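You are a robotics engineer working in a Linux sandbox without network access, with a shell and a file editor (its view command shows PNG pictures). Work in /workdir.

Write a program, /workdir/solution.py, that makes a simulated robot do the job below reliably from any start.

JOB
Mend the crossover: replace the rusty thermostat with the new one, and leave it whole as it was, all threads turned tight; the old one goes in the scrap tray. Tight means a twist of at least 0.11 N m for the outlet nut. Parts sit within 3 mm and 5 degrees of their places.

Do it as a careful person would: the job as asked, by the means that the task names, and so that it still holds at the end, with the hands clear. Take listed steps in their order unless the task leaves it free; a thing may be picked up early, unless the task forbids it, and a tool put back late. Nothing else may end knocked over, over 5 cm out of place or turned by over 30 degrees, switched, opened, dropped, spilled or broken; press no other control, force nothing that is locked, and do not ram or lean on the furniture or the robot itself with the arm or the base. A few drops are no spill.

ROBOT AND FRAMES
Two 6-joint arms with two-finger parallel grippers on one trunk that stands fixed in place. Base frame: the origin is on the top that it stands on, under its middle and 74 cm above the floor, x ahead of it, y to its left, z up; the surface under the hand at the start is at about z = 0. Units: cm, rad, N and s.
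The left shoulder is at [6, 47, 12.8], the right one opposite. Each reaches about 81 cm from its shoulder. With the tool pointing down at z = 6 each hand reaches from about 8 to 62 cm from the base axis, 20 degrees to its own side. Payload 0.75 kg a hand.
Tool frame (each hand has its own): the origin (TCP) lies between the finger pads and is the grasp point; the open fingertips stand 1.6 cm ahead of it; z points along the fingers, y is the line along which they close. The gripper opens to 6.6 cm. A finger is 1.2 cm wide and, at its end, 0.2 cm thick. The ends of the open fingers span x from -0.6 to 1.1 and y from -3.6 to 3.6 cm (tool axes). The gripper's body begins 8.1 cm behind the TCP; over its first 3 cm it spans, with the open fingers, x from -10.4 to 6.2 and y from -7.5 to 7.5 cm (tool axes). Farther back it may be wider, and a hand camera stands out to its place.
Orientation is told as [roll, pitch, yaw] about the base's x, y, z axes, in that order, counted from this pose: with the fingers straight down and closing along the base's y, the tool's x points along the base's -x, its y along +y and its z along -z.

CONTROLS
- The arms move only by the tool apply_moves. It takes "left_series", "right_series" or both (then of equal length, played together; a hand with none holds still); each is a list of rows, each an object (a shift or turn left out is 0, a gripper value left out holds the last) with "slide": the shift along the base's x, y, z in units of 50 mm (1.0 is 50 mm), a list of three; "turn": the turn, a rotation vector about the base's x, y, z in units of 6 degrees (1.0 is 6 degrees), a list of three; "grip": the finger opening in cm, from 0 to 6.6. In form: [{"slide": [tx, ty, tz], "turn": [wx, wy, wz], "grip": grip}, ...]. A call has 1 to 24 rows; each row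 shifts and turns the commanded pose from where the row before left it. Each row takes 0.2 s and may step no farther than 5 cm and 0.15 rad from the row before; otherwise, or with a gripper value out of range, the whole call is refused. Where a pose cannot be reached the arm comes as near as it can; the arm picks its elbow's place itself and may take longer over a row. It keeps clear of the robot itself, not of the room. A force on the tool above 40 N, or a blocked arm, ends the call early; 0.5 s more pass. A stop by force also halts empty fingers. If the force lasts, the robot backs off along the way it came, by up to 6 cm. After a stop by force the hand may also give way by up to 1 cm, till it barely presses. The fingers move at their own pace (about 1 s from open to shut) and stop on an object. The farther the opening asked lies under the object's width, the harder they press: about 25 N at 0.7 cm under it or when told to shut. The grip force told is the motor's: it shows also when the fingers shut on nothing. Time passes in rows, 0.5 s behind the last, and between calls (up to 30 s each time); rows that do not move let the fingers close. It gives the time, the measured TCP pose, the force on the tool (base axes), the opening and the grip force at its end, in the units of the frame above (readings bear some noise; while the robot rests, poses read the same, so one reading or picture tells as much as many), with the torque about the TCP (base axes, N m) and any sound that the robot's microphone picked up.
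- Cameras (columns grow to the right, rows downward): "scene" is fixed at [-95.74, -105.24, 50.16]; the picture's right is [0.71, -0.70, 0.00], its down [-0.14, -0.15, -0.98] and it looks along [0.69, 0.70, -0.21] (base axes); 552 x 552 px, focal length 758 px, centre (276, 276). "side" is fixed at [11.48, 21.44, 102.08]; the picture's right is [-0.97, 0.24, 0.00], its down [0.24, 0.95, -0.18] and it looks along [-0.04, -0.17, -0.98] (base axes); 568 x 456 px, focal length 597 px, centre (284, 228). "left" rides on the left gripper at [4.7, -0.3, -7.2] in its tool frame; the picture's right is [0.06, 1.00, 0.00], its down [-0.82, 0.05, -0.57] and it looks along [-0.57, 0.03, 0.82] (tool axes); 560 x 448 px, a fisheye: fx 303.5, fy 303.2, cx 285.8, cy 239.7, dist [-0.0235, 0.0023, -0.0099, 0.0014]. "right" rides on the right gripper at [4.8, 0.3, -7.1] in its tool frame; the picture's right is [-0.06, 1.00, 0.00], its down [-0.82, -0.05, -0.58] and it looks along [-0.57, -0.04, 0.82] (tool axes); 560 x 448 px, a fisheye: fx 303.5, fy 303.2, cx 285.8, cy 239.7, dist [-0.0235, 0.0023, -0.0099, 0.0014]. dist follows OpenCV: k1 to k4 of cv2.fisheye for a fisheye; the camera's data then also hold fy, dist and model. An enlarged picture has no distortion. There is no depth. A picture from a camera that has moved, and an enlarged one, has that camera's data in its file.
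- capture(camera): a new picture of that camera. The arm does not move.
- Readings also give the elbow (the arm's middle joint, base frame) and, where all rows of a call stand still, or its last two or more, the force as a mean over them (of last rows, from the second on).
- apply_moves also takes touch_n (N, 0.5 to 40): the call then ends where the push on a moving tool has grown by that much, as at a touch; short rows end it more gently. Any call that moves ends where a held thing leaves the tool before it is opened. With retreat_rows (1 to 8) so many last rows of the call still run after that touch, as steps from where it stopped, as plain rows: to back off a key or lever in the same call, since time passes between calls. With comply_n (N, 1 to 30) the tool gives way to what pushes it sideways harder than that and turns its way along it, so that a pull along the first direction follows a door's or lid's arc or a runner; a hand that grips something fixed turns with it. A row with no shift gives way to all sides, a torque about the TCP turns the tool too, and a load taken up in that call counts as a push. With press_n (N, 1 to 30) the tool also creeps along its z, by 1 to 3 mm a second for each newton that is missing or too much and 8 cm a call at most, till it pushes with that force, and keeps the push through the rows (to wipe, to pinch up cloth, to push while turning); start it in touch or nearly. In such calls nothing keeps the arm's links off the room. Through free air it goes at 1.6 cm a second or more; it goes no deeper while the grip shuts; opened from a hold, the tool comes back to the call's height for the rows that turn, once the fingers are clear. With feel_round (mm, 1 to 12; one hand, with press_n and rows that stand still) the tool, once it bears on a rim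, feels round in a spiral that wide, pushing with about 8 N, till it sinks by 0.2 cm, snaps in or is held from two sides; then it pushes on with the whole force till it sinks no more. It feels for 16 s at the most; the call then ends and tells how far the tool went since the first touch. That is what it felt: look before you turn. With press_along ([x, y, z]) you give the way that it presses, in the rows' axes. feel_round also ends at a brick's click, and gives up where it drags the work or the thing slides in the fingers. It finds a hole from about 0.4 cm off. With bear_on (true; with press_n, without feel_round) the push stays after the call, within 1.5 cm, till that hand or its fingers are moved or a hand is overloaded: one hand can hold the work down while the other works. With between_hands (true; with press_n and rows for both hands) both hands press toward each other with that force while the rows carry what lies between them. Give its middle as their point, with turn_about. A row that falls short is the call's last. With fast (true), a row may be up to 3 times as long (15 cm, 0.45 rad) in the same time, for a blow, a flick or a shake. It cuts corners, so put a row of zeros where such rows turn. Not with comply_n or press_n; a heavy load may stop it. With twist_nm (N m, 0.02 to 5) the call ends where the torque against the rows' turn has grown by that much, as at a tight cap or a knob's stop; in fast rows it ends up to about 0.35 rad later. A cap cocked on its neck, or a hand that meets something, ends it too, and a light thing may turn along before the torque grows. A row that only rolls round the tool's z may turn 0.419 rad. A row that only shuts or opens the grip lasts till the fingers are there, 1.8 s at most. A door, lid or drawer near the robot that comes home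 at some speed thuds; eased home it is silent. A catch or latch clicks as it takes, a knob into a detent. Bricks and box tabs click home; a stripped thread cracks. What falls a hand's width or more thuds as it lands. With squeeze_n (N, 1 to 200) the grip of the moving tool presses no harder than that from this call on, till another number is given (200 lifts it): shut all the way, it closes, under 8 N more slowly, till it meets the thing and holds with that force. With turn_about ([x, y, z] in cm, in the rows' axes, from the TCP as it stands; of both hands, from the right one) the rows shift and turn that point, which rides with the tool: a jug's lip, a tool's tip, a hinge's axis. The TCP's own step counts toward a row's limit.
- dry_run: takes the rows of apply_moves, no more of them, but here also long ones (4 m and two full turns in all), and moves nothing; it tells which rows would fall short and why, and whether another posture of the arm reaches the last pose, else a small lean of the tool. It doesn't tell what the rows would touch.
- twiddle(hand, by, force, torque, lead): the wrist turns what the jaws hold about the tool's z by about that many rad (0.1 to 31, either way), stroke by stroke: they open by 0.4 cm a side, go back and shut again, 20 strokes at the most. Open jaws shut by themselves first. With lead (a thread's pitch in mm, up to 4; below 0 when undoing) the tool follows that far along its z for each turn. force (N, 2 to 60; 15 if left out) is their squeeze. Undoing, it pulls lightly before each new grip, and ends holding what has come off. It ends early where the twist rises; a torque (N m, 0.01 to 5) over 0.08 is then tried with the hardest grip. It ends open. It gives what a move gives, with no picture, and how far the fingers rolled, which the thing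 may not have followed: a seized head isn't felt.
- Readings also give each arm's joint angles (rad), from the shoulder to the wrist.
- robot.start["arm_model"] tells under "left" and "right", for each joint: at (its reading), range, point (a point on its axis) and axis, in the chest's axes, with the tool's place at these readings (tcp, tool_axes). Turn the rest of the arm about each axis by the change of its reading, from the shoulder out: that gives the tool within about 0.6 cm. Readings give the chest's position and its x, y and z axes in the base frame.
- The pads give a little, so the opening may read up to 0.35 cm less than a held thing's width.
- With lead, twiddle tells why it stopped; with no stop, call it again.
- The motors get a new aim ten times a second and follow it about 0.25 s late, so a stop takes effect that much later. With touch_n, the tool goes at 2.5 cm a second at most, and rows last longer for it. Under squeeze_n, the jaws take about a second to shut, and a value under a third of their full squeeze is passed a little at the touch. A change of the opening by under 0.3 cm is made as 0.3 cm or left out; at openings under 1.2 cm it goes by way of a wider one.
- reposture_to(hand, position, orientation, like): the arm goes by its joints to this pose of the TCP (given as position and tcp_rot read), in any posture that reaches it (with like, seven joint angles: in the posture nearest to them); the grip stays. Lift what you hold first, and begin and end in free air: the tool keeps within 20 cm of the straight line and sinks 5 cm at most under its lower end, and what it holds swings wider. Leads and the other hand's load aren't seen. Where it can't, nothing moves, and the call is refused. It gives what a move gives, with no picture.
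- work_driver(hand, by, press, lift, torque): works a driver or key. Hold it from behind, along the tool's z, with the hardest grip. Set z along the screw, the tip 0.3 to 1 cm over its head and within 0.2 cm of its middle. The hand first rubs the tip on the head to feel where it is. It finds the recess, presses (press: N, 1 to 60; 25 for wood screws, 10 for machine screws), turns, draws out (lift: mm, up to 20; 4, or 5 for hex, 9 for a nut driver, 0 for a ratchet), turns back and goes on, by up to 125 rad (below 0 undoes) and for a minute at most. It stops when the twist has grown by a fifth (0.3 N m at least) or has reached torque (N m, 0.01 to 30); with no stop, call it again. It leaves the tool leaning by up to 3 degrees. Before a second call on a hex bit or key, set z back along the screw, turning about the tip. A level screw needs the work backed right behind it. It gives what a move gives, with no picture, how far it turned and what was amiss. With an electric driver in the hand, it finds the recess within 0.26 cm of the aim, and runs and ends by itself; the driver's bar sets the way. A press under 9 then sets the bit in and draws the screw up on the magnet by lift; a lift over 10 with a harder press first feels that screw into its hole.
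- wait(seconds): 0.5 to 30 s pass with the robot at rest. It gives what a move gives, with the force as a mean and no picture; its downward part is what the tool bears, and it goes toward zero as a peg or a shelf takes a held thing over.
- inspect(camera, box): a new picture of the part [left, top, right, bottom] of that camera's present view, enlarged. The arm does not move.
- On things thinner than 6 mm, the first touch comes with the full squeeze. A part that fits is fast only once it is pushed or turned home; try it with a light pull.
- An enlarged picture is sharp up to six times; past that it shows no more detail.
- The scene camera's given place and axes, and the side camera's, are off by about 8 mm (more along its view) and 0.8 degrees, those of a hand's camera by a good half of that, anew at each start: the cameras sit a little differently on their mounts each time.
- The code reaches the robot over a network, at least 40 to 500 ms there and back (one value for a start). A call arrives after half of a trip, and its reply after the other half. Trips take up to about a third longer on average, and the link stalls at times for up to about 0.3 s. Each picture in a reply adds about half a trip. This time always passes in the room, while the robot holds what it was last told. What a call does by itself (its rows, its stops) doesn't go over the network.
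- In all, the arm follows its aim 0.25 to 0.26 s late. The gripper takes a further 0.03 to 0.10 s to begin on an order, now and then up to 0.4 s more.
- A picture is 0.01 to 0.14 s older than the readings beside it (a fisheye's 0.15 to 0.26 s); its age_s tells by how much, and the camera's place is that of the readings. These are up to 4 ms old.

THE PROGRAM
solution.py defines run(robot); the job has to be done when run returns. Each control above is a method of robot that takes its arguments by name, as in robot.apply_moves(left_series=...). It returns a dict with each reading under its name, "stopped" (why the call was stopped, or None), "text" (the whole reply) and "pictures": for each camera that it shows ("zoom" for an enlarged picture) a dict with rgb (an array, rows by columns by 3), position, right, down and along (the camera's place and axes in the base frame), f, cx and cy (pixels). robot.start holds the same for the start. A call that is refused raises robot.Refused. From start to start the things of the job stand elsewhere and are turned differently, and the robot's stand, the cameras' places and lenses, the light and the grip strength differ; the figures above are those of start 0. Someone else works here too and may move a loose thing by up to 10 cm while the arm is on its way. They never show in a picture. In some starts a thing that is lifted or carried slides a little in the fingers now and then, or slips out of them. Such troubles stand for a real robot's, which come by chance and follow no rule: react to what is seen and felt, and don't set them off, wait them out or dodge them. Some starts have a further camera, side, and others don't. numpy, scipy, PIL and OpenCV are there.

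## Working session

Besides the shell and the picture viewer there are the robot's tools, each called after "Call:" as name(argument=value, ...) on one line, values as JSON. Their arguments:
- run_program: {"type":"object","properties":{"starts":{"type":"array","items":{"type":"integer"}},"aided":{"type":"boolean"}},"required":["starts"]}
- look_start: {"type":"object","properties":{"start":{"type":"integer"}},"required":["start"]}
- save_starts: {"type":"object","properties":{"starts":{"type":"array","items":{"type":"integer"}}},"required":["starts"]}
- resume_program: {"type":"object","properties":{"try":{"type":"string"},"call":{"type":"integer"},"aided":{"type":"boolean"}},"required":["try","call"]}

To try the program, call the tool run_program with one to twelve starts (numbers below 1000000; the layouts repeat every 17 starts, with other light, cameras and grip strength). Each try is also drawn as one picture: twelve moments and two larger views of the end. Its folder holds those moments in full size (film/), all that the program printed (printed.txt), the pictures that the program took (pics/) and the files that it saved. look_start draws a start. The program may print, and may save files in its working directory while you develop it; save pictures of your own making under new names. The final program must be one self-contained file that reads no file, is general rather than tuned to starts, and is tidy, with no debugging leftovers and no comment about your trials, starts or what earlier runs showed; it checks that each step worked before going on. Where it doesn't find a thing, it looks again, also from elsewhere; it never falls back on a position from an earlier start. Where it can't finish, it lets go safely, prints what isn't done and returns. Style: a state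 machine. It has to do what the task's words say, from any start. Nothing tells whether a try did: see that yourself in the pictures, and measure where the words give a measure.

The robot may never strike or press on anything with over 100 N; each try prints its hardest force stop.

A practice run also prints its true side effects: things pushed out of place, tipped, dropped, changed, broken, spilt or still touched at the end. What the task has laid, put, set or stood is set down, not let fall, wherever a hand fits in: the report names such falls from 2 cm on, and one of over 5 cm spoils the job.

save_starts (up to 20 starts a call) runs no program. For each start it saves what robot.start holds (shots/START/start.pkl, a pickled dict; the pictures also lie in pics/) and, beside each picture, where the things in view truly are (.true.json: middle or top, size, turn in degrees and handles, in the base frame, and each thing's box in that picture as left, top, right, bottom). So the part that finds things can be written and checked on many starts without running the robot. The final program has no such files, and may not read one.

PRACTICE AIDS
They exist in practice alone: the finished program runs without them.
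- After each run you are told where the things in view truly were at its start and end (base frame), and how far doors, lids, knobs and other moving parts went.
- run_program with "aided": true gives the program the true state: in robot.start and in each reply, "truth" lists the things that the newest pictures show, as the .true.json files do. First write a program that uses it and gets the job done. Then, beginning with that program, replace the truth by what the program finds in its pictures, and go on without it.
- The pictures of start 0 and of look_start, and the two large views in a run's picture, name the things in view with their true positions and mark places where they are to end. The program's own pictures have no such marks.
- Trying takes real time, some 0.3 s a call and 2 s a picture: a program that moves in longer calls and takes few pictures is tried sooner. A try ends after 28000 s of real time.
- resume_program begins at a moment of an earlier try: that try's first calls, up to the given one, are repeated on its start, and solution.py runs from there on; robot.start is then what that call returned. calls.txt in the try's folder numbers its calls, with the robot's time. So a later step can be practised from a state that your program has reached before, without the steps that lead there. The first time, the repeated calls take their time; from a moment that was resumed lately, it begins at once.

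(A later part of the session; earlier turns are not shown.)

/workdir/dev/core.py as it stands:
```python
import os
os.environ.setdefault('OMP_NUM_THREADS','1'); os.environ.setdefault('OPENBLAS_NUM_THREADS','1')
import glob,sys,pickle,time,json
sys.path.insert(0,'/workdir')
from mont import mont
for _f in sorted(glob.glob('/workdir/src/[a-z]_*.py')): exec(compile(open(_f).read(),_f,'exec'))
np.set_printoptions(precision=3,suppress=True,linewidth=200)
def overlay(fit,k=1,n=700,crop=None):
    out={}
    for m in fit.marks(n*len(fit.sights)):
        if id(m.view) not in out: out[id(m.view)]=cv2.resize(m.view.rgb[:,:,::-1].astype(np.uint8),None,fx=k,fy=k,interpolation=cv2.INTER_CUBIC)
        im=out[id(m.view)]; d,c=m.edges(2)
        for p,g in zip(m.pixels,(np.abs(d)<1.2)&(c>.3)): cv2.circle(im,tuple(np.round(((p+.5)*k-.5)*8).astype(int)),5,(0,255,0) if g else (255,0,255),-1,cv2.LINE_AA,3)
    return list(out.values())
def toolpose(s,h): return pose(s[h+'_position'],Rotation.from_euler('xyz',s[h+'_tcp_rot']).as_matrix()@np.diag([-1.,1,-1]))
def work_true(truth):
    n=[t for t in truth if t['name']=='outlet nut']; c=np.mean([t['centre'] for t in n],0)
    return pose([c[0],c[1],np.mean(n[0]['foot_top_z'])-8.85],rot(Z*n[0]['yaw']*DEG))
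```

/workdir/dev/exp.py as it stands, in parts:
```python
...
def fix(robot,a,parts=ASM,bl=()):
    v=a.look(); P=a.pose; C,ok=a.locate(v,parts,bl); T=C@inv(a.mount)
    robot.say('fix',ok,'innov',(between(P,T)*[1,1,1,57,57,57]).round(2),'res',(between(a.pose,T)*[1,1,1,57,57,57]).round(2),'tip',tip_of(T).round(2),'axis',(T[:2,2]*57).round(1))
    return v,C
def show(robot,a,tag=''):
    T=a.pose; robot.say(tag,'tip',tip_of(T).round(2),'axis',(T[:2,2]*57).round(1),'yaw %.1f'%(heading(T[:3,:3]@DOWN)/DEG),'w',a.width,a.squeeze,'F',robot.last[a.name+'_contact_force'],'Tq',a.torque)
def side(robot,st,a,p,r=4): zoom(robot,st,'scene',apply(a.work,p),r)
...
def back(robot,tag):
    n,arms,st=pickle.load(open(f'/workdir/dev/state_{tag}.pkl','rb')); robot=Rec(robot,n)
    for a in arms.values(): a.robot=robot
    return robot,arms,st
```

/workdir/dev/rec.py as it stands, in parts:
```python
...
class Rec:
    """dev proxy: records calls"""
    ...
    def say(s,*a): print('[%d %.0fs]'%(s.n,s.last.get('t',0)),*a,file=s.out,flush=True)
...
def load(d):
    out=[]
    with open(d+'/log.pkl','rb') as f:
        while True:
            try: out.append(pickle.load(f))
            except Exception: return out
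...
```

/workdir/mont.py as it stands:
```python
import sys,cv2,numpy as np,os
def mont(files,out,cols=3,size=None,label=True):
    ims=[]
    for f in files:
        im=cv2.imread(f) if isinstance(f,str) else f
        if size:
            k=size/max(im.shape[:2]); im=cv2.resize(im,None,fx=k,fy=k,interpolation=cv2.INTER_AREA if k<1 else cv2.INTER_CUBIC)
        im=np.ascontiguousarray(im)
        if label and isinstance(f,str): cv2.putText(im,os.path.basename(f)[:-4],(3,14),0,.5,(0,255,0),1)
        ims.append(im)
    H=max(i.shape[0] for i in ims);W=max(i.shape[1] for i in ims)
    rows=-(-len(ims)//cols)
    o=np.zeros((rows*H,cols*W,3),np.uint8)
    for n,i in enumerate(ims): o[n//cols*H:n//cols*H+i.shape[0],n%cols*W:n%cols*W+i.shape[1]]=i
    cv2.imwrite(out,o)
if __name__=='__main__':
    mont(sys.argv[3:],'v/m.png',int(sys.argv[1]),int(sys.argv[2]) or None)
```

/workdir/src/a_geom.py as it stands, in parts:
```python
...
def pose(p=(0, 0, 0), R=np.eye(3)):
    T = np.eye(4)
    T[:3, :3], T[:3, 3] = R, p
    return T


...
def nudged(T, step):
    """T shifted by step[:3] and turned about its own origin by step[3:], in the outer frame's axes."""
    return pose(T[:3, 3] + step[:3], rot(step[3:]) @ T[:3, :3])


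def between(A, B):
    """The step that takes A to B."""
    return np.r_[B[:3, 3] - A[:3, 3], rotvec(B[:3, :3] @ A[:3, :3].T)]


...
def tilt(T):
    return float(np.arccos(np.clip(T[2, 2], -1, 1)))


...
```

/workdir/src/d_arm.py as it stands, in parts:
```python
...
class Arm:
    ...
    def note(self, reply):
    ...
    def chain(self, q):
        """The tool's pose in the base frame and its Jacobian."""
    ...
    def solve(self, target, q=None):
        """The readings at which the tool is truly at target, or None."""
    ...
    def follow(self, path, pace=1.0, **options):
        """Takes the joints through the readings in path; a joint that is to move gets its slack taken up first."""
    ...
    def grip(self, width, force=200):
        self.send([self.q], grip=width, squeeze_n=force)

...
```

View /workdir/v/m.png

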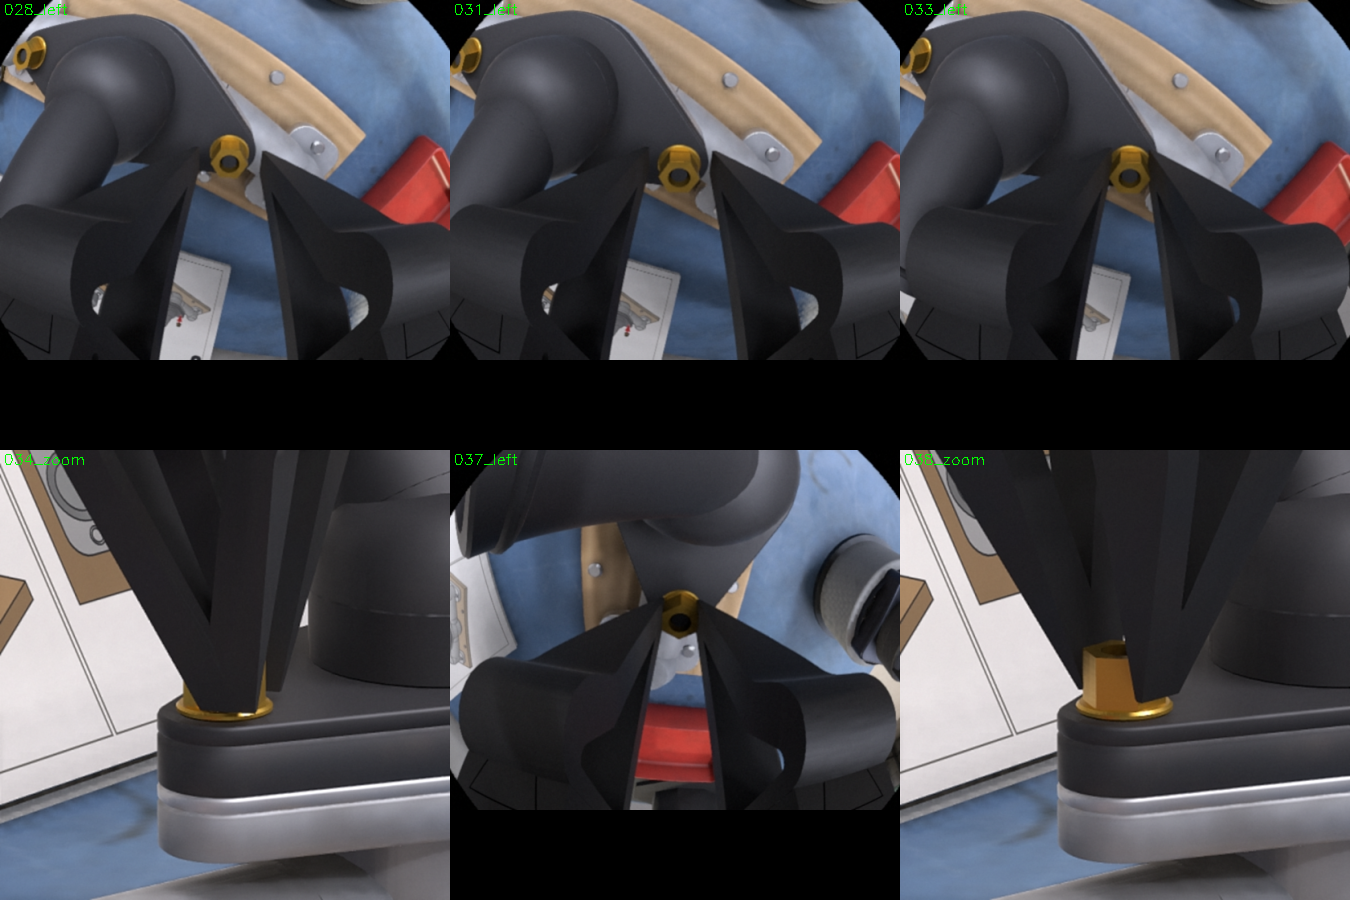

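```bash
cd /workdir && cat runs/010_start15/dev.txt | cut -c1-400; tail -12 runs/010_start15/calls.txt | cut -c1-200; python3 - <<'E'
import sys; sys.path.insert(0,'dev')
from exp import *
L=load('runs/010_start15')
print(L[0][3]['arm_model']['left']['range'])
for t in L[0][3]['truth']: print(t)
for n,name,k,r in L:
    if 'left_joint angles' in r and n>22: print(n,name,r['left_joint angles'],r['left_tcp_rot'])
E
```

```text
[3 6s] True [ 0.079 -0.099  0.346  0.002 -0.003  0.004]
[5 10s] True [-0.21   0.173 -0.053  0.004  0.001 -0.   ]
[7 13s] fix True innov [ 0.08 -0.22  0.17 -0.04 -0.68  0.19] res [-0. -0. -0. -0. -0. -0.] tip [-14.06   0.57  21.05] axis [-0.3 -0.5]
[9 16s] fix True innov [ 0.01 -0.05 -0.13 -0.13 -0.09 -0.05] res [ 0.    0.01 -0.   -0.04 -0.03 -0.01] tip [-6.16  0.28 17.87] axis [-0.6  0.4]
[12 22s] fix True innov [-1.14 -0.53 -0.13  1.71  1.84 -1.27] res [-0.   -0.01 -0.02 -0.    0.01 -0.02] tip [12.79 -1.49 21.06] axis [-1.2  1.6]
[14 24s] fix True innov [ 0.11 -0.08 -0.08  0.    0.12 -0.02] res [ 0.01 -0.   -0.    0.01  0.03  0.  ] tip [ 5.62 -1.45 17.81] axis [0.4 0.3]
[17 32s] fix True innov [ 0.05  0.04  0.03  0.01 -0.1  -0.06] res [ 0.    0.   -0.   -0.01 -0.   -0.01] tip [-5.68  0.01 16.01] axis [-0.9  0.3]
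[19 34s] fix True innov [-0.02  0.    0.05  0.07 -0.03 -0.03] res [-0.   -0.    0.    0.03  0.01 -0.  ] tip [-5.77  0.08 11.15] axis [-0.5  0.5]
[21 36s] fix True innov [ 0.    0.01  0.05  0.02 -0.03  0.  ] res [-0.    0.    0.01  0.    0.01  0.  ] tip [-5.62 -0.04 10.03] axis [0.2 0.2]
[23 38s] fix True innov [-0.    0.03 -0.01 -0.    0.03  0.02] res [-0.    0.02 -0.   -0.01  0.02  0.  ] tip [-5.6  -0.01  9.68] axis [-0.2  0.2]
[25 40s] fix True innov [-0.02 -0.03 -0.09 -0.08  0.02 -0.  ] res [-0.    0.   -0.01 -0.04 -0.06 -0.  ] tip [-5.65  0.04  8.51] axis [ 0.  -0.1]
[25 40s]  tip [-5.65  0.04  8.52] axis [-0.  -0.1] yaw 120.0 w 2.44 0.1 F [0.3, -3.0, 5.5] Tq [ 0.33 -0.01 -0.03]
[25 40s] KEEP nut
[26 42s]  tip [-5.65  0.04  8.46] axis [-0.  -0.3] yaw 120.0 w 1.44 13.4 F [-0.2, -0.4, 4.2] Tq [0.16 0.15 0.03]
[27 42s] fix True innov [ 0.03 -0.01  0.01  0.01 -0.11 -0.01] res [ 0.02  0.   -0.    0.01 -0.06  0.  ] tip [-5.62  0.03  8.48] axis [ 0.1 -0.3]
[29 68s] STOP twiddle the arm has no room for the strokes
[29 68s]   TEXT fingers rolled: -0.768
[29 68s]   TEXT strokes: 4
[29 68s] 33.63967823982239 tip [-5.83 -0.09  8.65] axis [-0.7  0. ] yaw -175.4 w 1.24 19.8 F [-1.3, 1.6, 0.1] Tq [ 0.08 -0.16 -0.09]
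[30 68s] fix True innov [ 0.    0.08 -0.07  0.12  0.33  0.24] res [ 0.01  0.   -0.01  0.07  0.21  0.09] tip [-5.84 -0.01  8.57] axis [-1.1  0.1]
[31 68s] [{'name': 'outlet nut', 'centre': [16.6, 1.8, 8.4], 'size': [1.6, 1.6, 1.1], 'yaw': -51.0, 'tilt': 0, 'foot_top_z': [7.9, 9.0]}, {'name': 'outlet nut', 'centre': [17.4, -9.4, 8.4], 'size': [1.6, 1.6, 1.1], 'yaw': -86.0, 'tilt': 0, 'foot_top_z': [7.9, 9.0]}]
20 36.2 s apply_moves
21 36.5 s capture
22 37.7 s apply_moves
23 38.1 s capture
24 39.8 s apply_moves
25 40.2 s capture
26 42.0 s apply_moves
27 42.3 s capture
28 42.6 s inspect
29 68.0 s twiddle
30 68.4 s capture
31 68.6 s inspect
[[-3.05433, 3.05433], [-1.81514, 1.22173], [0.0, 0.0], [0.03491, 3.10669], [-3.05433, 3.05433], [-1.8326, 2.19911], [-3.05433, 3.05433]]
{'name': 'new thermostat', 'centre': [25.2, -21.7, 2.0], 'size': [5.4, 5.4, 4.8], 'yaw': -10.0, 'tilt': 0, 'foot_top_z': [-0.4, 4.4]}
{'name': 'water outlet', 'centre': [17.6, -3.8, 10.9], 'size': [13.6, 8.1, 8.7], 'yaw': -86.0, 'tilt': 0, 'foot_top_z': [6.6, 15.2]}
{'name': 'outlet nut', 'centre': [16.6, 1.8, 8.4], 'size': [1.6, 1.6, 1.1], 'yaw': -86.0, 'tilt': 0, 'foot_top_z': [7.9, 9.0]}
{'name': 'outlet nut', 'centre': [17.4, -9.4, 8.4], 'size': [1.6, 1.6, 1.1], 'yaw': -86.0, 'tilt': 0, 'foot_top_z': [7.9, 9.0]}
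{'name': 'scrap', 'top': [11.4, 24.9, 0.0], 'size': [14.4, 12.4], 'yaw': -86.0}
{'name': 'thermostat leaflet', 'centre': [45.2, -5.2, 12.8], 'size': [42.0, 19.3, 26.5], 'yaw': -78.0, 'tilt': 0, 'foot_top_z': [-0.4, 26.1]}
{'name': 'thermostat holder', 'centre': [14.4, -31.1, 1.2], 'size': [8.0, 8.0, 3.2], 'yaw': -86.0, 'tilt': 0, 'foot_top_z': [-0.4, 2.8]}
{'name': 'scrap tray', 'centre': [11.4, 24.9, 1.3], 'size': [15.0, 13.0, 3.4], 'yaw': -86.0, 'tilt': 0, 'foot_top_z': [-0.4, 3.0]}
24 apply_moves [1.335, 0.422, 0.0, 1.422, -0.003, 1.311, 1.925] [0.012, -0.009, 0.59]
26 apply_moves [1.333, 0.424, 0.0, 1.422, 0.002, 1.311, 1.922] [0.014, -0.003, 0.59]
29 twiddle [1.339, 0.424, 0.0, 1.417, -0.007, 1.328, 3.058] [-0.005, -0.028, 1.717]
```

```bash
cd /workdir && cat > solution.py <<'E'
import sys; sys.path.insert(0,'/workdir/dev')
from exp import *
def roll(a,by,**k):
    q=a.q.copy(); q[5]+=by*a.side; a.follow([q],**k)
def nuts(robot): robot.say([(x['centre'],x['yaw'],x['tilt']) for x in robot.last['truth'] if 'nut' in x['name']])
def run(robot):
    robot,arms,st=back(robot,'nut'); a=arms['left']; sx=-5.6
    for i in range(8):
        roll(a,-30*DEG); show(robot,a)
    fix(robot,a); side(robot,st,a,(sx+2,0,12),7)
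    for k in range(3):
        a.grip(0,30); show(robot,a,'grip')
        if k==0:
            for i in range(6):
                roll(a,5*DEG); show(robot,a)
            roll(a,210*DEG)
        else: roll(a,240*DEG)
        show(robot,a); fix(robot,a); nuts(robot)
        a.grip(2.3); show(robot,a,'open')
        roll(a,-240*DEG); show(robot,a); side(robot,st,a,(sx,0,9.5),2.5); nuts(robot)
E
```

```text
(no output)
```

Call:
resume_program(try="010_start15", call=25, aided=true)

```text
start 15: the program crashed; ended at 58 s after 18 calls; force stops 0; side effects: ts outlet is still touched; picture: runs/011_start15/film.png
truly, at the start (base frame, cm): new thermostat middle [25.2, -21.7, 2.0], turned -10.0 degrees; water outlet middle [17.6, -3.8, 10.9], turned -86.0 degrees; outlet nut middle [16.6, 1.8, 8.4], turned -86.0 degrees; outlet nut middle [17.4, -9.4, 8.4], turned -86.0 degrees; scrap top [11.4, 24.9, 0.0], turned -86.0 degrees; thermostat leaflet middle [45.2, -5.2, 12.8], turned -78.0 degrees; thermostat holder middle [14.4, -31.1, 1.2], turned -86.0 degrees; scrap tray middle [11.4, 24.9, 1.3], turned -86.0 degrees
truly, at the end (base frame, cm): new thermostat middle [25.2, -21.7, 2.0], turned -10.0 degrees; water outlet middle [17.6, -3.8, 10.9], turned -86.0 degrees; outlet nut middle [16.6, 1.8, 8.4], turned -86.0 degrees; outlet nut middle [17.4, -9.4, 8.4], turned -86.0 degrees; scrap top [11.4, 24.9, 0.0], turned -86.0 degrees; scrap tray middle [11.4, 24.9, 1.3], turned -86.0 degrees; thermostat holder middle [14.4, -31.1, 1.2], turned -86.0 degrees; thermostat leaflet middle [45.2, -5.2, 12.8], turned -78.0 degrees
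Traceback (most recent call last):
  File "solution.py", line 16, in run
    roll(a,210*DEG)
    ~~~~^^^^^^^^^^^
  File "solution.py", line 4, in roll
    q=a.q.copy(); q[5]+=by*a.side; a.follow([q],**k)
                                   ~~~~~~~~^^^^^^^^^
  File "/workdir/src/d_arm.py", line 144, in follow
    self.send(aims, **options)
    ~~~~~~~~~^^^^^^^^^^^^^^^^^
  File "/workdir/src/d_arm.py", line 122, in send
    self.note(self.robot.apply_moves(**{self.name + "_series": rows[first:first + 24]}, **options))
              ~~~~~~~~~~~~~~~~~~~~~~^^^^^^^^^^^^^^^^^^^^^^^^^^^^^^^^^^^^^^^^^^^^^^^^^^^^^^^^^^^^^^
  File "/workdir/dev/rec.py", line 10, in f
    r=getattr(s.r,name)(**k); s.n+=1; s.last.update(r)
Refused: row 1 steps farther than a row can; nothing moved
```

```bash
cd /workdir && cat runs/011_start15/dev.txt | cut -c1-300; ls runs/011_start15/pics | tail -5; python3 mont.py 2 500 $(ls runs/011_start15/pics/*.png | tail -2)
```

```text
[26 42s]  tip [-5.76 -0.03  8.37] axis [-0.3 -1.2] yaw 90.4 w 2.44 0.0 F [-2.1, 6.4, 2.2] Tq [-0.03  0.02  0.03]
[27 43s]  tip [-5.81 -0.12  8.28] axis [-0.4 -2. ] yaw 60.2 w 2.44 0.1 F [-2.6, 3.6, 1.5] Tq [ 0.05 -0.06  0.  ]
[28 44s]  tip [-5.89 -0.14  8.29] axis [-0.5 -2.7] yaw 30.2 w 2.44 0.1 F [-3.1, 13.0, -2.0] Tq [-0.29 -0.13  0.  ]
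[29 45s]  tip [-5.96  0.01  8.23] axis [-0.8 -3.4] yaw 0.5 w 2.46 0.9 F [-3.6, 14.3, -2.3] Tq [-0.34 -0.04  0.09]
[30 46s]  tip [-6.11  0.44  8.25] axis [-1.2 -3.8] yaw -29.1 w 2.46 0.9 F [-0.5, 14.5, -1.6] Tq [-0.25 -0.18  0.09]
[31 48s]  tip [-6.44  1.02  8.16] axis [-2.3 -4.1] yaw -58.4 w 2.4 0.1 F [1.1, 19.3, -0.9] Tq [-0.09 -0.18  0.11]
[32 49s]  tip [-6.51  1.76  8.1 ] axis [-3.  -4.4] yaw -87.8 w 2.36 0.0 F [4.4, 20.2, -3.1] Tq [-0.21 -0.19  0.22]
[33 50s]  tip [-6.62  2.22  8.16] axis [-4.  -4.5] yaw -116.8 w 2.26 0.1 F [6.3, 20.1, -1.5] Tq [-0.45 -0.19  0.26]
[34 50s] fix True innov [ 0.04  0.02 -0.   -0.4   0.48 -0.41] res [ 0.03  0.02  0.   -0.28  0.29 -0.2 ] tip [-6.6   2.22  8.17] axis [-4.5 -4.9]
[36 52s] grip tip [-6.36  1.16  8.16] axis [-4.1 -5.4] yaw -119.0 w 0.0 25.4 F [0.4, 17.5, 0.4] Tq [ 0.   -0.26 -0.03]
[37 53s]  tip [-6.35  1.16  8.16] axis [-4.  -5.4] yaw -113.9 w 0.0 25.4 F [3.5, 16.4, -0.1] Tq [-0.04  0.   -0.02]
[38 54s]  tip [-6.36  1.2   8.15] axis [-4.1 -5.3] yaw -108.8 w 0.0 26.2 F [2.9, 14.3, 1.3] Tq [ 0.06  0.04 -0.03]
[39 55s]  tip [-6.36  1.2   8.15] axis [-4.1 -5.3] yaw -104.0 w 0.0 25.3 F [4.2, 9.2, 2.0] Tq [ 0.09 -0.04 -0.07]
[40 56s]  tip [-6.37  1.24  8.15] axis [-4.1 -5.2] yaw -98.9 w 0.0 25.9 F [5.8, 10.2, 1.0] Tq [ 0.21  0.1  -0.02]
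[41 57s]  tip [-6.37  1.24  8.14] axis [-4.1 -5.2] yaw -93.6 w 0.0 25.6 F [6.0, 9.7, 1.6] Tq [ 0.3   0.03 -0.05]
[42 58s]  tip [-6.37  1.24  8.14] axis [-4.1 -5.2] yaw -89.0 w 0.0 25.5 F [6.3, 7.9, 2.6] Tq [ 0.36  0.1  -0.03]
032_left.png
043_left.json
043_left.png
044_zoom.json
044_zoom.png
```

View /workdir/v/m.png

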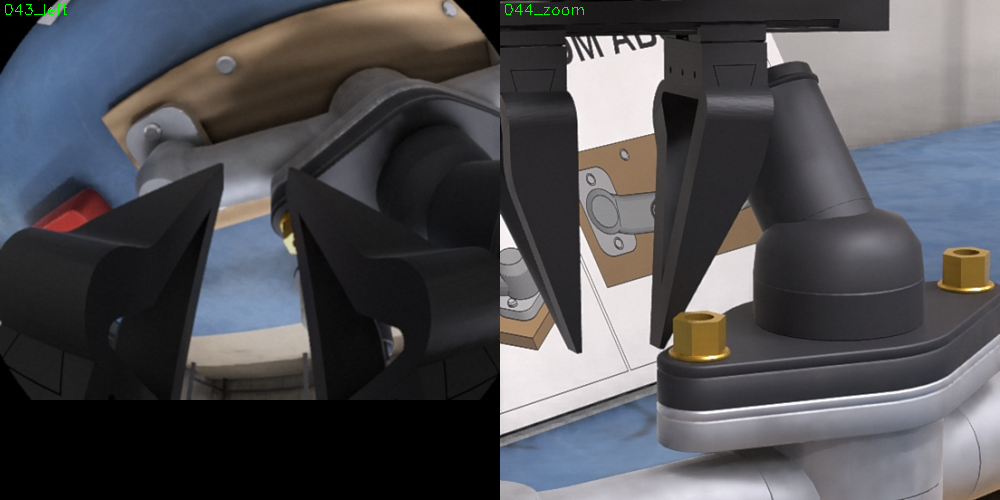

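```bash
cd /workdir && cat > dev/t7.py <<'E'
import sys; sys.path.insert(0,'dev')
from exp import *
L=load('runs/010_start15')[:26]+load('runs/011_start15')[1:]
st=L[0][3]
class R: start=st
a=Arm(R,'left')
print(a.axes, a.pivots, a.flange)
C=toolpose(st,'left'); S=np.array([1,1,1,57.3,57.3,57.3])
def ik(T,q):
    for _ in range(20):
        A,J=a.chain(q); q=q+np.linalg.solve(J,between(A,T))
    return q
for n,name,k,r in L:
    if 'left_series' in k or n==0:
        for row in k.get('left_series',[]): C=nudged(C,np.r_[np.array(row['slide'])*5,np.array(row['turn'])*6*DEG])
        q=np.array(r['left_joint angles'])[JOINTS]
        print(n,'read-chain',(between(a.chain(q)[0],toolpose(r,'left'))*S).round(2),'cmd-read',(between(toolpose(r,'left'),C)*S).round(2),'lead',((ik(C,q)-q)/DEG).round(2))
E
python3 dev/t7.py
```

```text
[[ 0.     0.    -1.   ]
 [ 0.816  0.579  0.   ]
 [ 0.816  0.579  0.   ]
 [-0.541  0.763 -0.355]
 [ 0.815  0.579  0.001]
 [ 0.008 -0.013  1.   ]] [[ 5.995 47.001  8.   ]
 [ 5.995 47.001 12.8  ]
 [18.837 28.902 33.85 ]
 [29.659 13.653 40.95 ]
 [35.069  6.024 44.5  ]
 [34.979  6.153 34.02 ]] [[-1.     0.001 -0.007 34.909]
 [ 0.001  1.     0.013  6.273]
 [ 0.007  0.013 -1.    24.52 ]
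 [ 0.     0.     0.     1.   ]]
0 read-chain [ 0.07  0.07 -0.    0.01 -0.03  0.07] cmd-read [0. 0. 0. 0. 0. 0.] lead [-0.09 -0.09  0.16 -0.04 -0.08 -0.04]
1 read-chain [ 0.01  0.03  0.03 -0.01 -0.04  0.07] cmd-read [-0.15  0.31 -0.59  0.27  0.5   0.  ] lead [-0.42 -0.45  1.44  0.18 -0.5  -0.33]
2 read-chain [-0.01  0.06 -0.01  0.06  0.04  0.07] cmd-read [-0.13  0.21 -0.58  0.16  0.38  0.  ] lead [-0.3  -0.39  1.44  0.18 -0.62 -0.22]
6 read-chain [ 0.03  0.02 -0.01 -0.03 -0.02 -0.05] cmd-read [ 0.04 -0.37 -0.71  0.81  0.07 -0.52] lead [ 0.16  1.23 -0.22 -0.19 -0.24 -0.41]
8 read-chain [-0.05 -0.01 -0.07  0.05 -0.    0.06] cmd-read [ 0.03 -0.32 -0.54  0.39  0.57  0.18] lead [-0.07  1.14 -0.6   0.46  0.03  0.17]
10 read-chain [ 0.03 -0.   -0.    0.03 -0.05  0.02] cmd-read [-0.19  0.21 -0.57  0.08  0.38 -0.03] lead [-0.17 -0.41  1.44  0.17 -0.73 -0.17]
16 read-chain [ 0.01 -0.03 -0.04 -0.06  0.06 -0.08] cmd-read [ 0.03 -0.35 -0.47  0.48  0.6   0.19] lead [-0.17  1.29 -1.05  0.54  0.31 -0.09]
18 read-chain [-0.    0.    0.02 -0.02  0.03 -0.06] cmd-read [ 0.09 -0.17 -1.02 -0.08  1.1   0.28] lead [-0.54  0.89  0.53  1.14 -1.26 -0.56]
20 read-chain [-0.01  0.01  0.06 -0.01 -0.02 -0.07] cmd-read [ 0.15 -0.16 -1.05  0.1   1.42 -0.08] lead [-0.69  1.12  0.15  1.37 -0.86 -1.18]
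22 read-chain [ 0.01  0.01 -0.    0.08 -0.02 -0.06] cmd-read [ 0.23 -0.39 -0.51 -0.51  1.5   0.13] lead [-0.83  1.03 -0.63  1.57 -0.46 -1.14]
24 read-chain [-0.03  0.03 -0.07  0.05 -0.02  0.  ] cmd-read [ 0.13 -0.17 -0.85  0.06  1.6   0.08] lead [-0.72  1.15 -0.01  1.55 -0.64 -1.08]
26 read-chain [-0.02  0.02 -0.04  0.08  0.05 -0.01] cmd-read [ 0.19 -0.26 -0.7   0.49  0.88 -0.42] lead [-0.45  1.47 -0.89  0.76  0.22 -1.09]
27 read-chain [ 0.01  0.01 -0.02  0.03  0.    0.  ] cmd-read [ 0.23 -0.3  -0.65  0.8   0.27 -0.25] lead [-0.22  1.61 -1.29  0.04  0.57 -0.47]
28 read-chain [-0.04 -0.02 -0.02 -0.02 -0.    0.05] cmd-read [ 0.28 -0.34 -0.66  0.75 -0.25 -0.39] lead [ 0.01  1.6  -1.27 -0.46  0.32 -0.19]
29 read-chain [ 0.03 -0.02  0.03 -0.05  0.06  0.01] cmd-read [ 0.05 -0.43 -0.62  0.18 -0.85 -0.59] lead [ 0.39  1.16 -0.73 -0.82 -0.51  0.02]
30 read-chain [ 0.04  0.05 -0.06  0.17  0.06  0.02] cmd-read [-0.38 -0.67 -0.55 -0.89 -0.8  -0.92] lead [ 0.84  0.75 -0.04 -0.52 -1.59  0.  ]
31 read-chain [ 0.01  0.04  0.    0.   -0.    0.1 ] cmd-read [-0.92 -1.   -0.53 -2.09 -0.31 -1.54] lead [ 1.3   0.23  0.62  0.31 -2.92 -0.41]
32 read-chain [ 0.   -0.03  0.   -0.05 -0.08 -0.1 ] cmd-read [-1.64 -1.04 -0.47 -2.7   0.6  -1.89] lead [ 1.77 -0.26  1.31  1.35 -3.49 -0.82]
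33 read-chain [-0.01  0.01  0.02 -0.02 -0.04 -0.05] cmd-read [-2.08 -1.18 -0.55 -3.11  1.35 -2.85] lead [ 2.   -0.34  1.59  2.19 -3.75 -1.76]
36 read-chain [-0.   -0.    0.04  0.03 -0.02  0.02] cmd-read [-1.1  -0.82 -0.55 -2.79  0.44 -1.02] lead [ 1.09 -0.45  1.7   1.27 -3.75 -0.56]
37 read-chain [ 0.02  0.01  0.04 -0.03 -0.06 -0.01] cmd-read [-1.12 -0.84 -0.55 -2.75  0.3  -0.62] lead [ 1.14 -0.52  1.8   1.13 -3.89 -0.09]
38 read-chain [-0.01 -0.01  0.04 -0.01  0.02 -0.08] cmd-read [-1.13 -0.84 -0.55 -2.84  0.18 -0.57] lead [ 1.2  -0.57  1.88  1.12 -3.99 -0.05]
39 read-chain [ 0.01  0.    0.04 -0.09  0.    0.02] cmd-read [-1.15 -0.85 -0.55 -2.77  0.03 -0.5 ] lead [ 1.26 -0.62  1.94  0.98 -4.08  0.22]
40 read-chain [-0.03  0.    0.04 -0.03  0.01  0.02] cmd-read [-1.15 -0.86 -0.55 -2.87 -0.02 -0.58] lead [ 1.32 -0.66  1.99  0.94 -4.15  0.21]
41 read-chain [-0.02  0.02  0.03 -0.03 -0.    0.02] cmd-read [-1.16 -0.88 -0.54 -2.9  -0.15 -0.86] lead [ 1.39 -0.69  2.04  0.79 -4.22  0.03]
42 read-chain [ 0.    0.02  0.03 -0.04  0.02  0.02] cmd-read [-1.18 -0.88 -0.54 -2.84 -0.35 -0.45] lead [ 1.45 -0.71  2.06  0.64 -4.26  0.55]
```

```bash
cd /workdir && cat > dev/t7.py <<'E'
import sys; sys.path.insert(0,'dev')
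from exp import *
for s in range(0,36,3):
    st=pickle.load(open(f'shots/{s}/start.pkl','rb')); print(s,st['left_position'],st['left_tcp_rot'],st['right_position'],st['right_tcp_rot'])
L=load('runs/010_start15')[:26]+load('runs/011_start15')[1:5]
st=L[0][3]; print(st['left_position'],st['left_tcp_rot'])
class R: start=st
a=Arm(R,'left')
C=toolpose(st,'left'); S=np.array([1,1,1,57.3,57.3,57.3])
def ik(T,q):
    for _ in range(20):
        A,J=a.chain(q); q=q+np.linalg.solve(J,between(A,T))
    return q
t=tilt(C[:3,:3]@DOWN); q=a.q.copy(); q[1]-=.25*t; q[2]-=.7*t; q[4]-=.05*t; C=a.chain(q)[0]; print(C); C[:3,:3]=DOWN; qp=a.q
for n,name,k,r in L:
    if 'left_series' in k or n==0:
        for row in k.get('left_series',[]): C=nudged(C,np.r_[np.array(row['slide'])*5,np.array(row['turn'])*6*DEG])
        q=np.array(r['left_joint angles'])[JOINTS]
        print(n,'dq',((q-qp)/DEG).round(1),'cmd-read',(between(toolpose(r,'left'),C)*S).round(2),'lead',((ik(C,q)-q)/DEG).round(2)); qp=q
E
python3 dev/t7.py
```

```text
0 [32.95, 13.07, 24.95] [0.014, 0.009, 0.0] [33.19, -12.44, 24.91] [-0.012, 0.01, 0.0]
3 [33.41, 11.95, 24.28] [0.01, 0.007, -0.002] [33.36, -25.24, 27.15] [-0.009, 0.011, 0.002]
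6 [34.87, 23.25, 24.34] [0.007, 0.009, 0.0] [35.12, -4.91, 24.19] [-0.012, 0.007, 0.002]
9 [29.88, 29.34, 28.49] [0.007, 0.009, 0.0] [30.01, -46.97, 32.6] [-0.002, 0.007, 0.004]
12 [27.78, 8.58, 28.94] [0.011, 0.005, 0.0] [31.35, -16.53, 24.91] [-0.01, 0.007, 0.002]
15 [34.92, 6.29, 24.52] [0.012, 0.007, -0.002] [31.09, -17.08, 24.64] [-0.009, 0.007, 0.002]
18 [34.89, 6.39, 24.68] [0.014, 0.008, -0.002] [31.21, -27.83, 25.04] [-0.003, 0.009, 0.002]
21 [31.42, 16.38, 24.47] [0.01, 0.009, 0.0] [32.96, -12.89, 24.38] [-0.012, 0.009, 0.0]
24 [33.96, 10.11, 24.14] [0.011, 0.007, -0.002] [36.18, -25.61, 24.24] [-0.009, 0.008, 0.002]
27 [31.18, 16.87, 25.06] [0.009, 0.007, 0.0] [27.67, -8.71, 27.35] [-0.012, 0.007, 0.002]
30 [27.18, 10.21, 29.11] [0.01, 0.005, 0.0] [30.82, -17.47, 24.44] [-0.013, 0.009, 0.002]
33 [33.96, 10.07, 24.23] [0.01, 0.009, -0.002] [32.48, -14.12, 24.31] [-0.009, 0.005, 0.0]
[34.92, 6.29, 24.52] [0.012, 0.007, -0.002]
[[-1.     0.003  0.    34.889]
 [ 0.003  1.     0.     6.173]
 [-0.     0.    -1.    24.966]
 [ 0.     0.     0.     1.   ]]
0 dq [0. 0. 0. 0. 0. 0.] cmd-read [-0.03 -0.12  0.45 -0.69 -0.4   0.12] lead [-0.02 -0.21 -0.54  0.04 -0.05  0.18]
1 dq [ -4.8 -56.3  70.8   0.  -15.9  -4.7] cmd-read [-0.18  0.2  -0.14 -0.42  0.1   0.12] lead [-0.3  -0.74  0.83  0.32 -0.38 -0.08]
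2 dq [-0.1 -0.1  0.   0.   0.1 -0.1] cmd-read [-0.16  0.1  -0.13 -0.53 -0.01  0.12] lead [-0.18 -0.69  0.83  0.32 -0.49  0.03]
6 dq [ 23.6  26.2 -19.6   0.3  -4.9  -4.7] cmd-read [ 0.   -0.49 -0.26  0.02  0.04 -0.4 ] lead [ 0.14  0.9  -0.65  0.02 -0.25 -0.31]
8 dq [  3.   16.  -16.8  -1.1   1.   31. ] cmd-read [ 0.   -0.44 -0.1  -0.3   0.17  0.28] lead [ 0.09  0.79 -0.92  0.23 -0.07  0.44]
10 dq [-27.2 -42.1  36.2   1.4   5.  -26.9] cmd-read [-0.22  0.09 -0.13 -0.6  -0.02  0.1 ] lead [-0.05 -0.7   0.83  0.32 -0.6   0.09]
16 dq [ 27.6  43.3 -34.5  -1.3  -7.6  31.5] cmd-read [ 0.   -0.46 -0.02 -0.18  0.15  0.29] lead [ 0.02  0.91 -1.32  0.26  0.22  0.22]
18 dq [-0.1  0.8  8.2 -0.1 -9.3 30.4] cmd-read [ 0.06 -0.28 -0.58 -0.42  0.38  0.38] lead [-0.21  0.56  0.18  0.51 -1.08  0.02]
20 dq [ 0.   0.2  1.9  0.4 -2.8 -0.5] cmd-read [ 0.12 -0.28 -0.61 -0.25  0.7   0.03] lead [-0.36  0.76 -0.15  0.74 -0.71 -0.57]
22 dq [ 0.   0.5 -0.1  0.   0.  -0.1] cmd-read [ 0.2  -0.51 -0.07 -0.86  0.78  0.24] lead [-0.5   0.67 -0.94  0.94 -0.31 -0.54]
24 dq [-0.2  0.4  1.5  0.2 -2.1 -0.1] cmd-read [ 0.1  -0.29 -0.41 -0.28  0.89  0.19] lead [-0.39  0.76 -0.27  0.92 -0.51 -0.45]
26 dq [ -0.4   0.2   0.    1.1   0.3 -30.3] cmd-read [ 0.16 -0.37 -0.26 -0.17  0.43 -0.3 ] lead [-0.26  0.92 -0.89  0.49  0.02 -0.71]
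27 dq [ -0.3   0.1   0.    0.9   0.2 -30.7] cmd-read [ 0.2  -0.42 -0.2   0.01  0.21 -0.11] lead [-0.21  1.03 -1.25  0.19  0.32 -0.36]
28 dq [ -0.3   0.    0.    0.6   0.2 -30.4] cmd-read [ 0.25 -0.46 -0.21  0.04  0.09 -0.23] lead [-0.14  1.15 -1.42  0.07  0.33 -0.32]
29 dq [ -0.5   0.3  -0.3   0.7   0.5 -30.4] cmd-read [ 0.02 -0.55 -0.18 -0.26 -0.2  -0.43] lead [ 0.15  0.94 -1.25 -0.07 -0.02 -0.25]
```

```bash
cd /workdir && cat > solution.py <<'E'
import sys; sys.path.insert(0,'/workdir/dev')
from exp import *
def run(robot):
    robot=Rec(robot); a=Arm(robot,'left'); S=np.array([1,1,1,57.3,57.3,57.3])
    def ik(T,q):
        for _ in range(20):
            A,J=a.chain(q); q=q+np.linalg.solve(J,between(A,T))
        return q
    def rep(r,tag=''):
        qp=a.q; a.note(r); robot.say(tag,'q',(a.q/DEG).round(1),'dq',((a.q-qp)/DEG).round(1),'lead',((ik(C,a.q)-a.q)/DEG).round(2),'F',r['left_contact_force'],r['left_ft_torque'])
    def go(d,n=1,tag=''):
        nonlocal C
        d=np.array(d,float)*[1,1,1,DEG,DEG,DEG]; C=nudged(C,d)
        rep(robot.apply_moves(left_series=[{'slide':list(d[:3]/5/n),'turn':list(d[3:]/6/DEG/n)}]*n+[{}]),tag)
    C=pose((22,28,24),DOWN); rep(robot.reposture_to(hand='left',position=[22,28,24],orientation=[0,0,0]))
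    go((0,0,2,0,0,0),2); go((0,0,-2,0,0,0),2); go((0,3,0,0,0,0),2)
    go((-6,-27,0,0,0,0),14)
    for i in range(3): go((0,0,0,0,0,30),2)
    for i in range(10): go((0,0,0,0,0,-30),2)
    for i in range(7): go((0,0,0,0,0,30),2)
    for d in ((0,2,0),(0,-2,0),(0,0,-3),(0,0,3),(2,0,0),(-2,0,0)): go(d+(0,0,0),3,str(d))
    rep(robot.wait(seconds=5),'wait')
E
```

```text
(no output)
```

Call:
run_program(starts=[15,2], aided=true)

```text
start 15: the program ran to its end; ended at 47 s after 32 calls; force stops 0; side effects: none; picture: runs/012_start15/film.png
truly, at the start (base frame, cm): new thermostat middle [25.2, -21.7, 2.0], turned -10.0 degrees; water outlet middle [17.6, -3.8, 10.9], turned -86.0 degrees; outlet nut middle [16.6, 1.8, 8.4], turned -86.0 degrees; outlet nut middle [17.4, -9.4, 8.4], turned -86.0 degrees; scrap top [11.4, 24.9, 0.0], turned -86.0 degrees; thermostat leaflet middle [45.2, -5.2, 12.8], turned -78.0 degrees; thermostat holder middle [14.4, -31.1, 1.2], turned -86.0 degrees; scrap tray middle [11.4, 24.9, 1.3], turned -86.0 degrees
truly, at the end (base frame, cm): new thermostat middle [25.2, -21.7, 2.0], turned -10.0 degrees; water outlet middle [17.6, -3.8, 10.9], turned -86.0 degrees; outlet nut middle [16.6, 1.8, 8.4], turned -86.0 degrees; outlet nut middle [17.4, -9.4, 8.4], turned -86.0 degrees; scrap top [11.4, 24.9, 0.0], turned -86.0 degrees; thermostat leaflet middle [45.2, -5.2, 12.8], turned -78.0 degrees; scrap tray middle [11.4, 24.9, 1.3], turned -86.0 degrees; thermostat holder middle [14.4, -31.1, 1.2], turned -86.0 degrees

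start 2: the program ran to its end; ended at 54 s after 32 calls; force stops 0; side effects: none; picture: runs/012_start2/film.png
truly, at the start (base frame, cm): new thermostat middle [18.8, -18.9, 2.4], turned 95.0 degrees; water outlet middle [20.2, -0.5, 11.3], turned -88.0 degrees; outlet nut middle [19.4, 5.0, 8.8], turned -88.0 degrees; outlet nut middle [19.9, -6.2, 8.8], turned -88.0 degrees; scrap top [15.1, 28.3, 0.4], turned -88.0 degrees; thermostat leaflet middle [47.6, -6.6, 13.2], turned -75.0 degrees; thermostat holder middle [16.2, -27.7, 1.6], turned -88.0 degrees; scrap tray middle [15.1, 28.3, 1.7], turned -88.0 degrees
truly, at the end (base frame, cm): new thermostat middle [18.8, -18.9, 2.4], turned 95.0 degrees; water outlet middle [20.2, -0.5, 11.3], turned -88.0 degrees; outlet nut middle [19.4, 5.0, 8.8], turned -88.0 degrees; outlet nut middle [19.9, -6.2, 8.8], turned -88.0 degrees; scrap top [15.1, 28.3, 0.4], turned -88.0 degrees; thermostat leaflet middle [47.6, -6.6, 13.2], turned -75.0 degrees; scrap tray middle [15.1, 28.3, 1.7], turned -88.0 degrees; thermostat holder middle [16.2, -27.7, 1.6], turned -88.0 degrees
```

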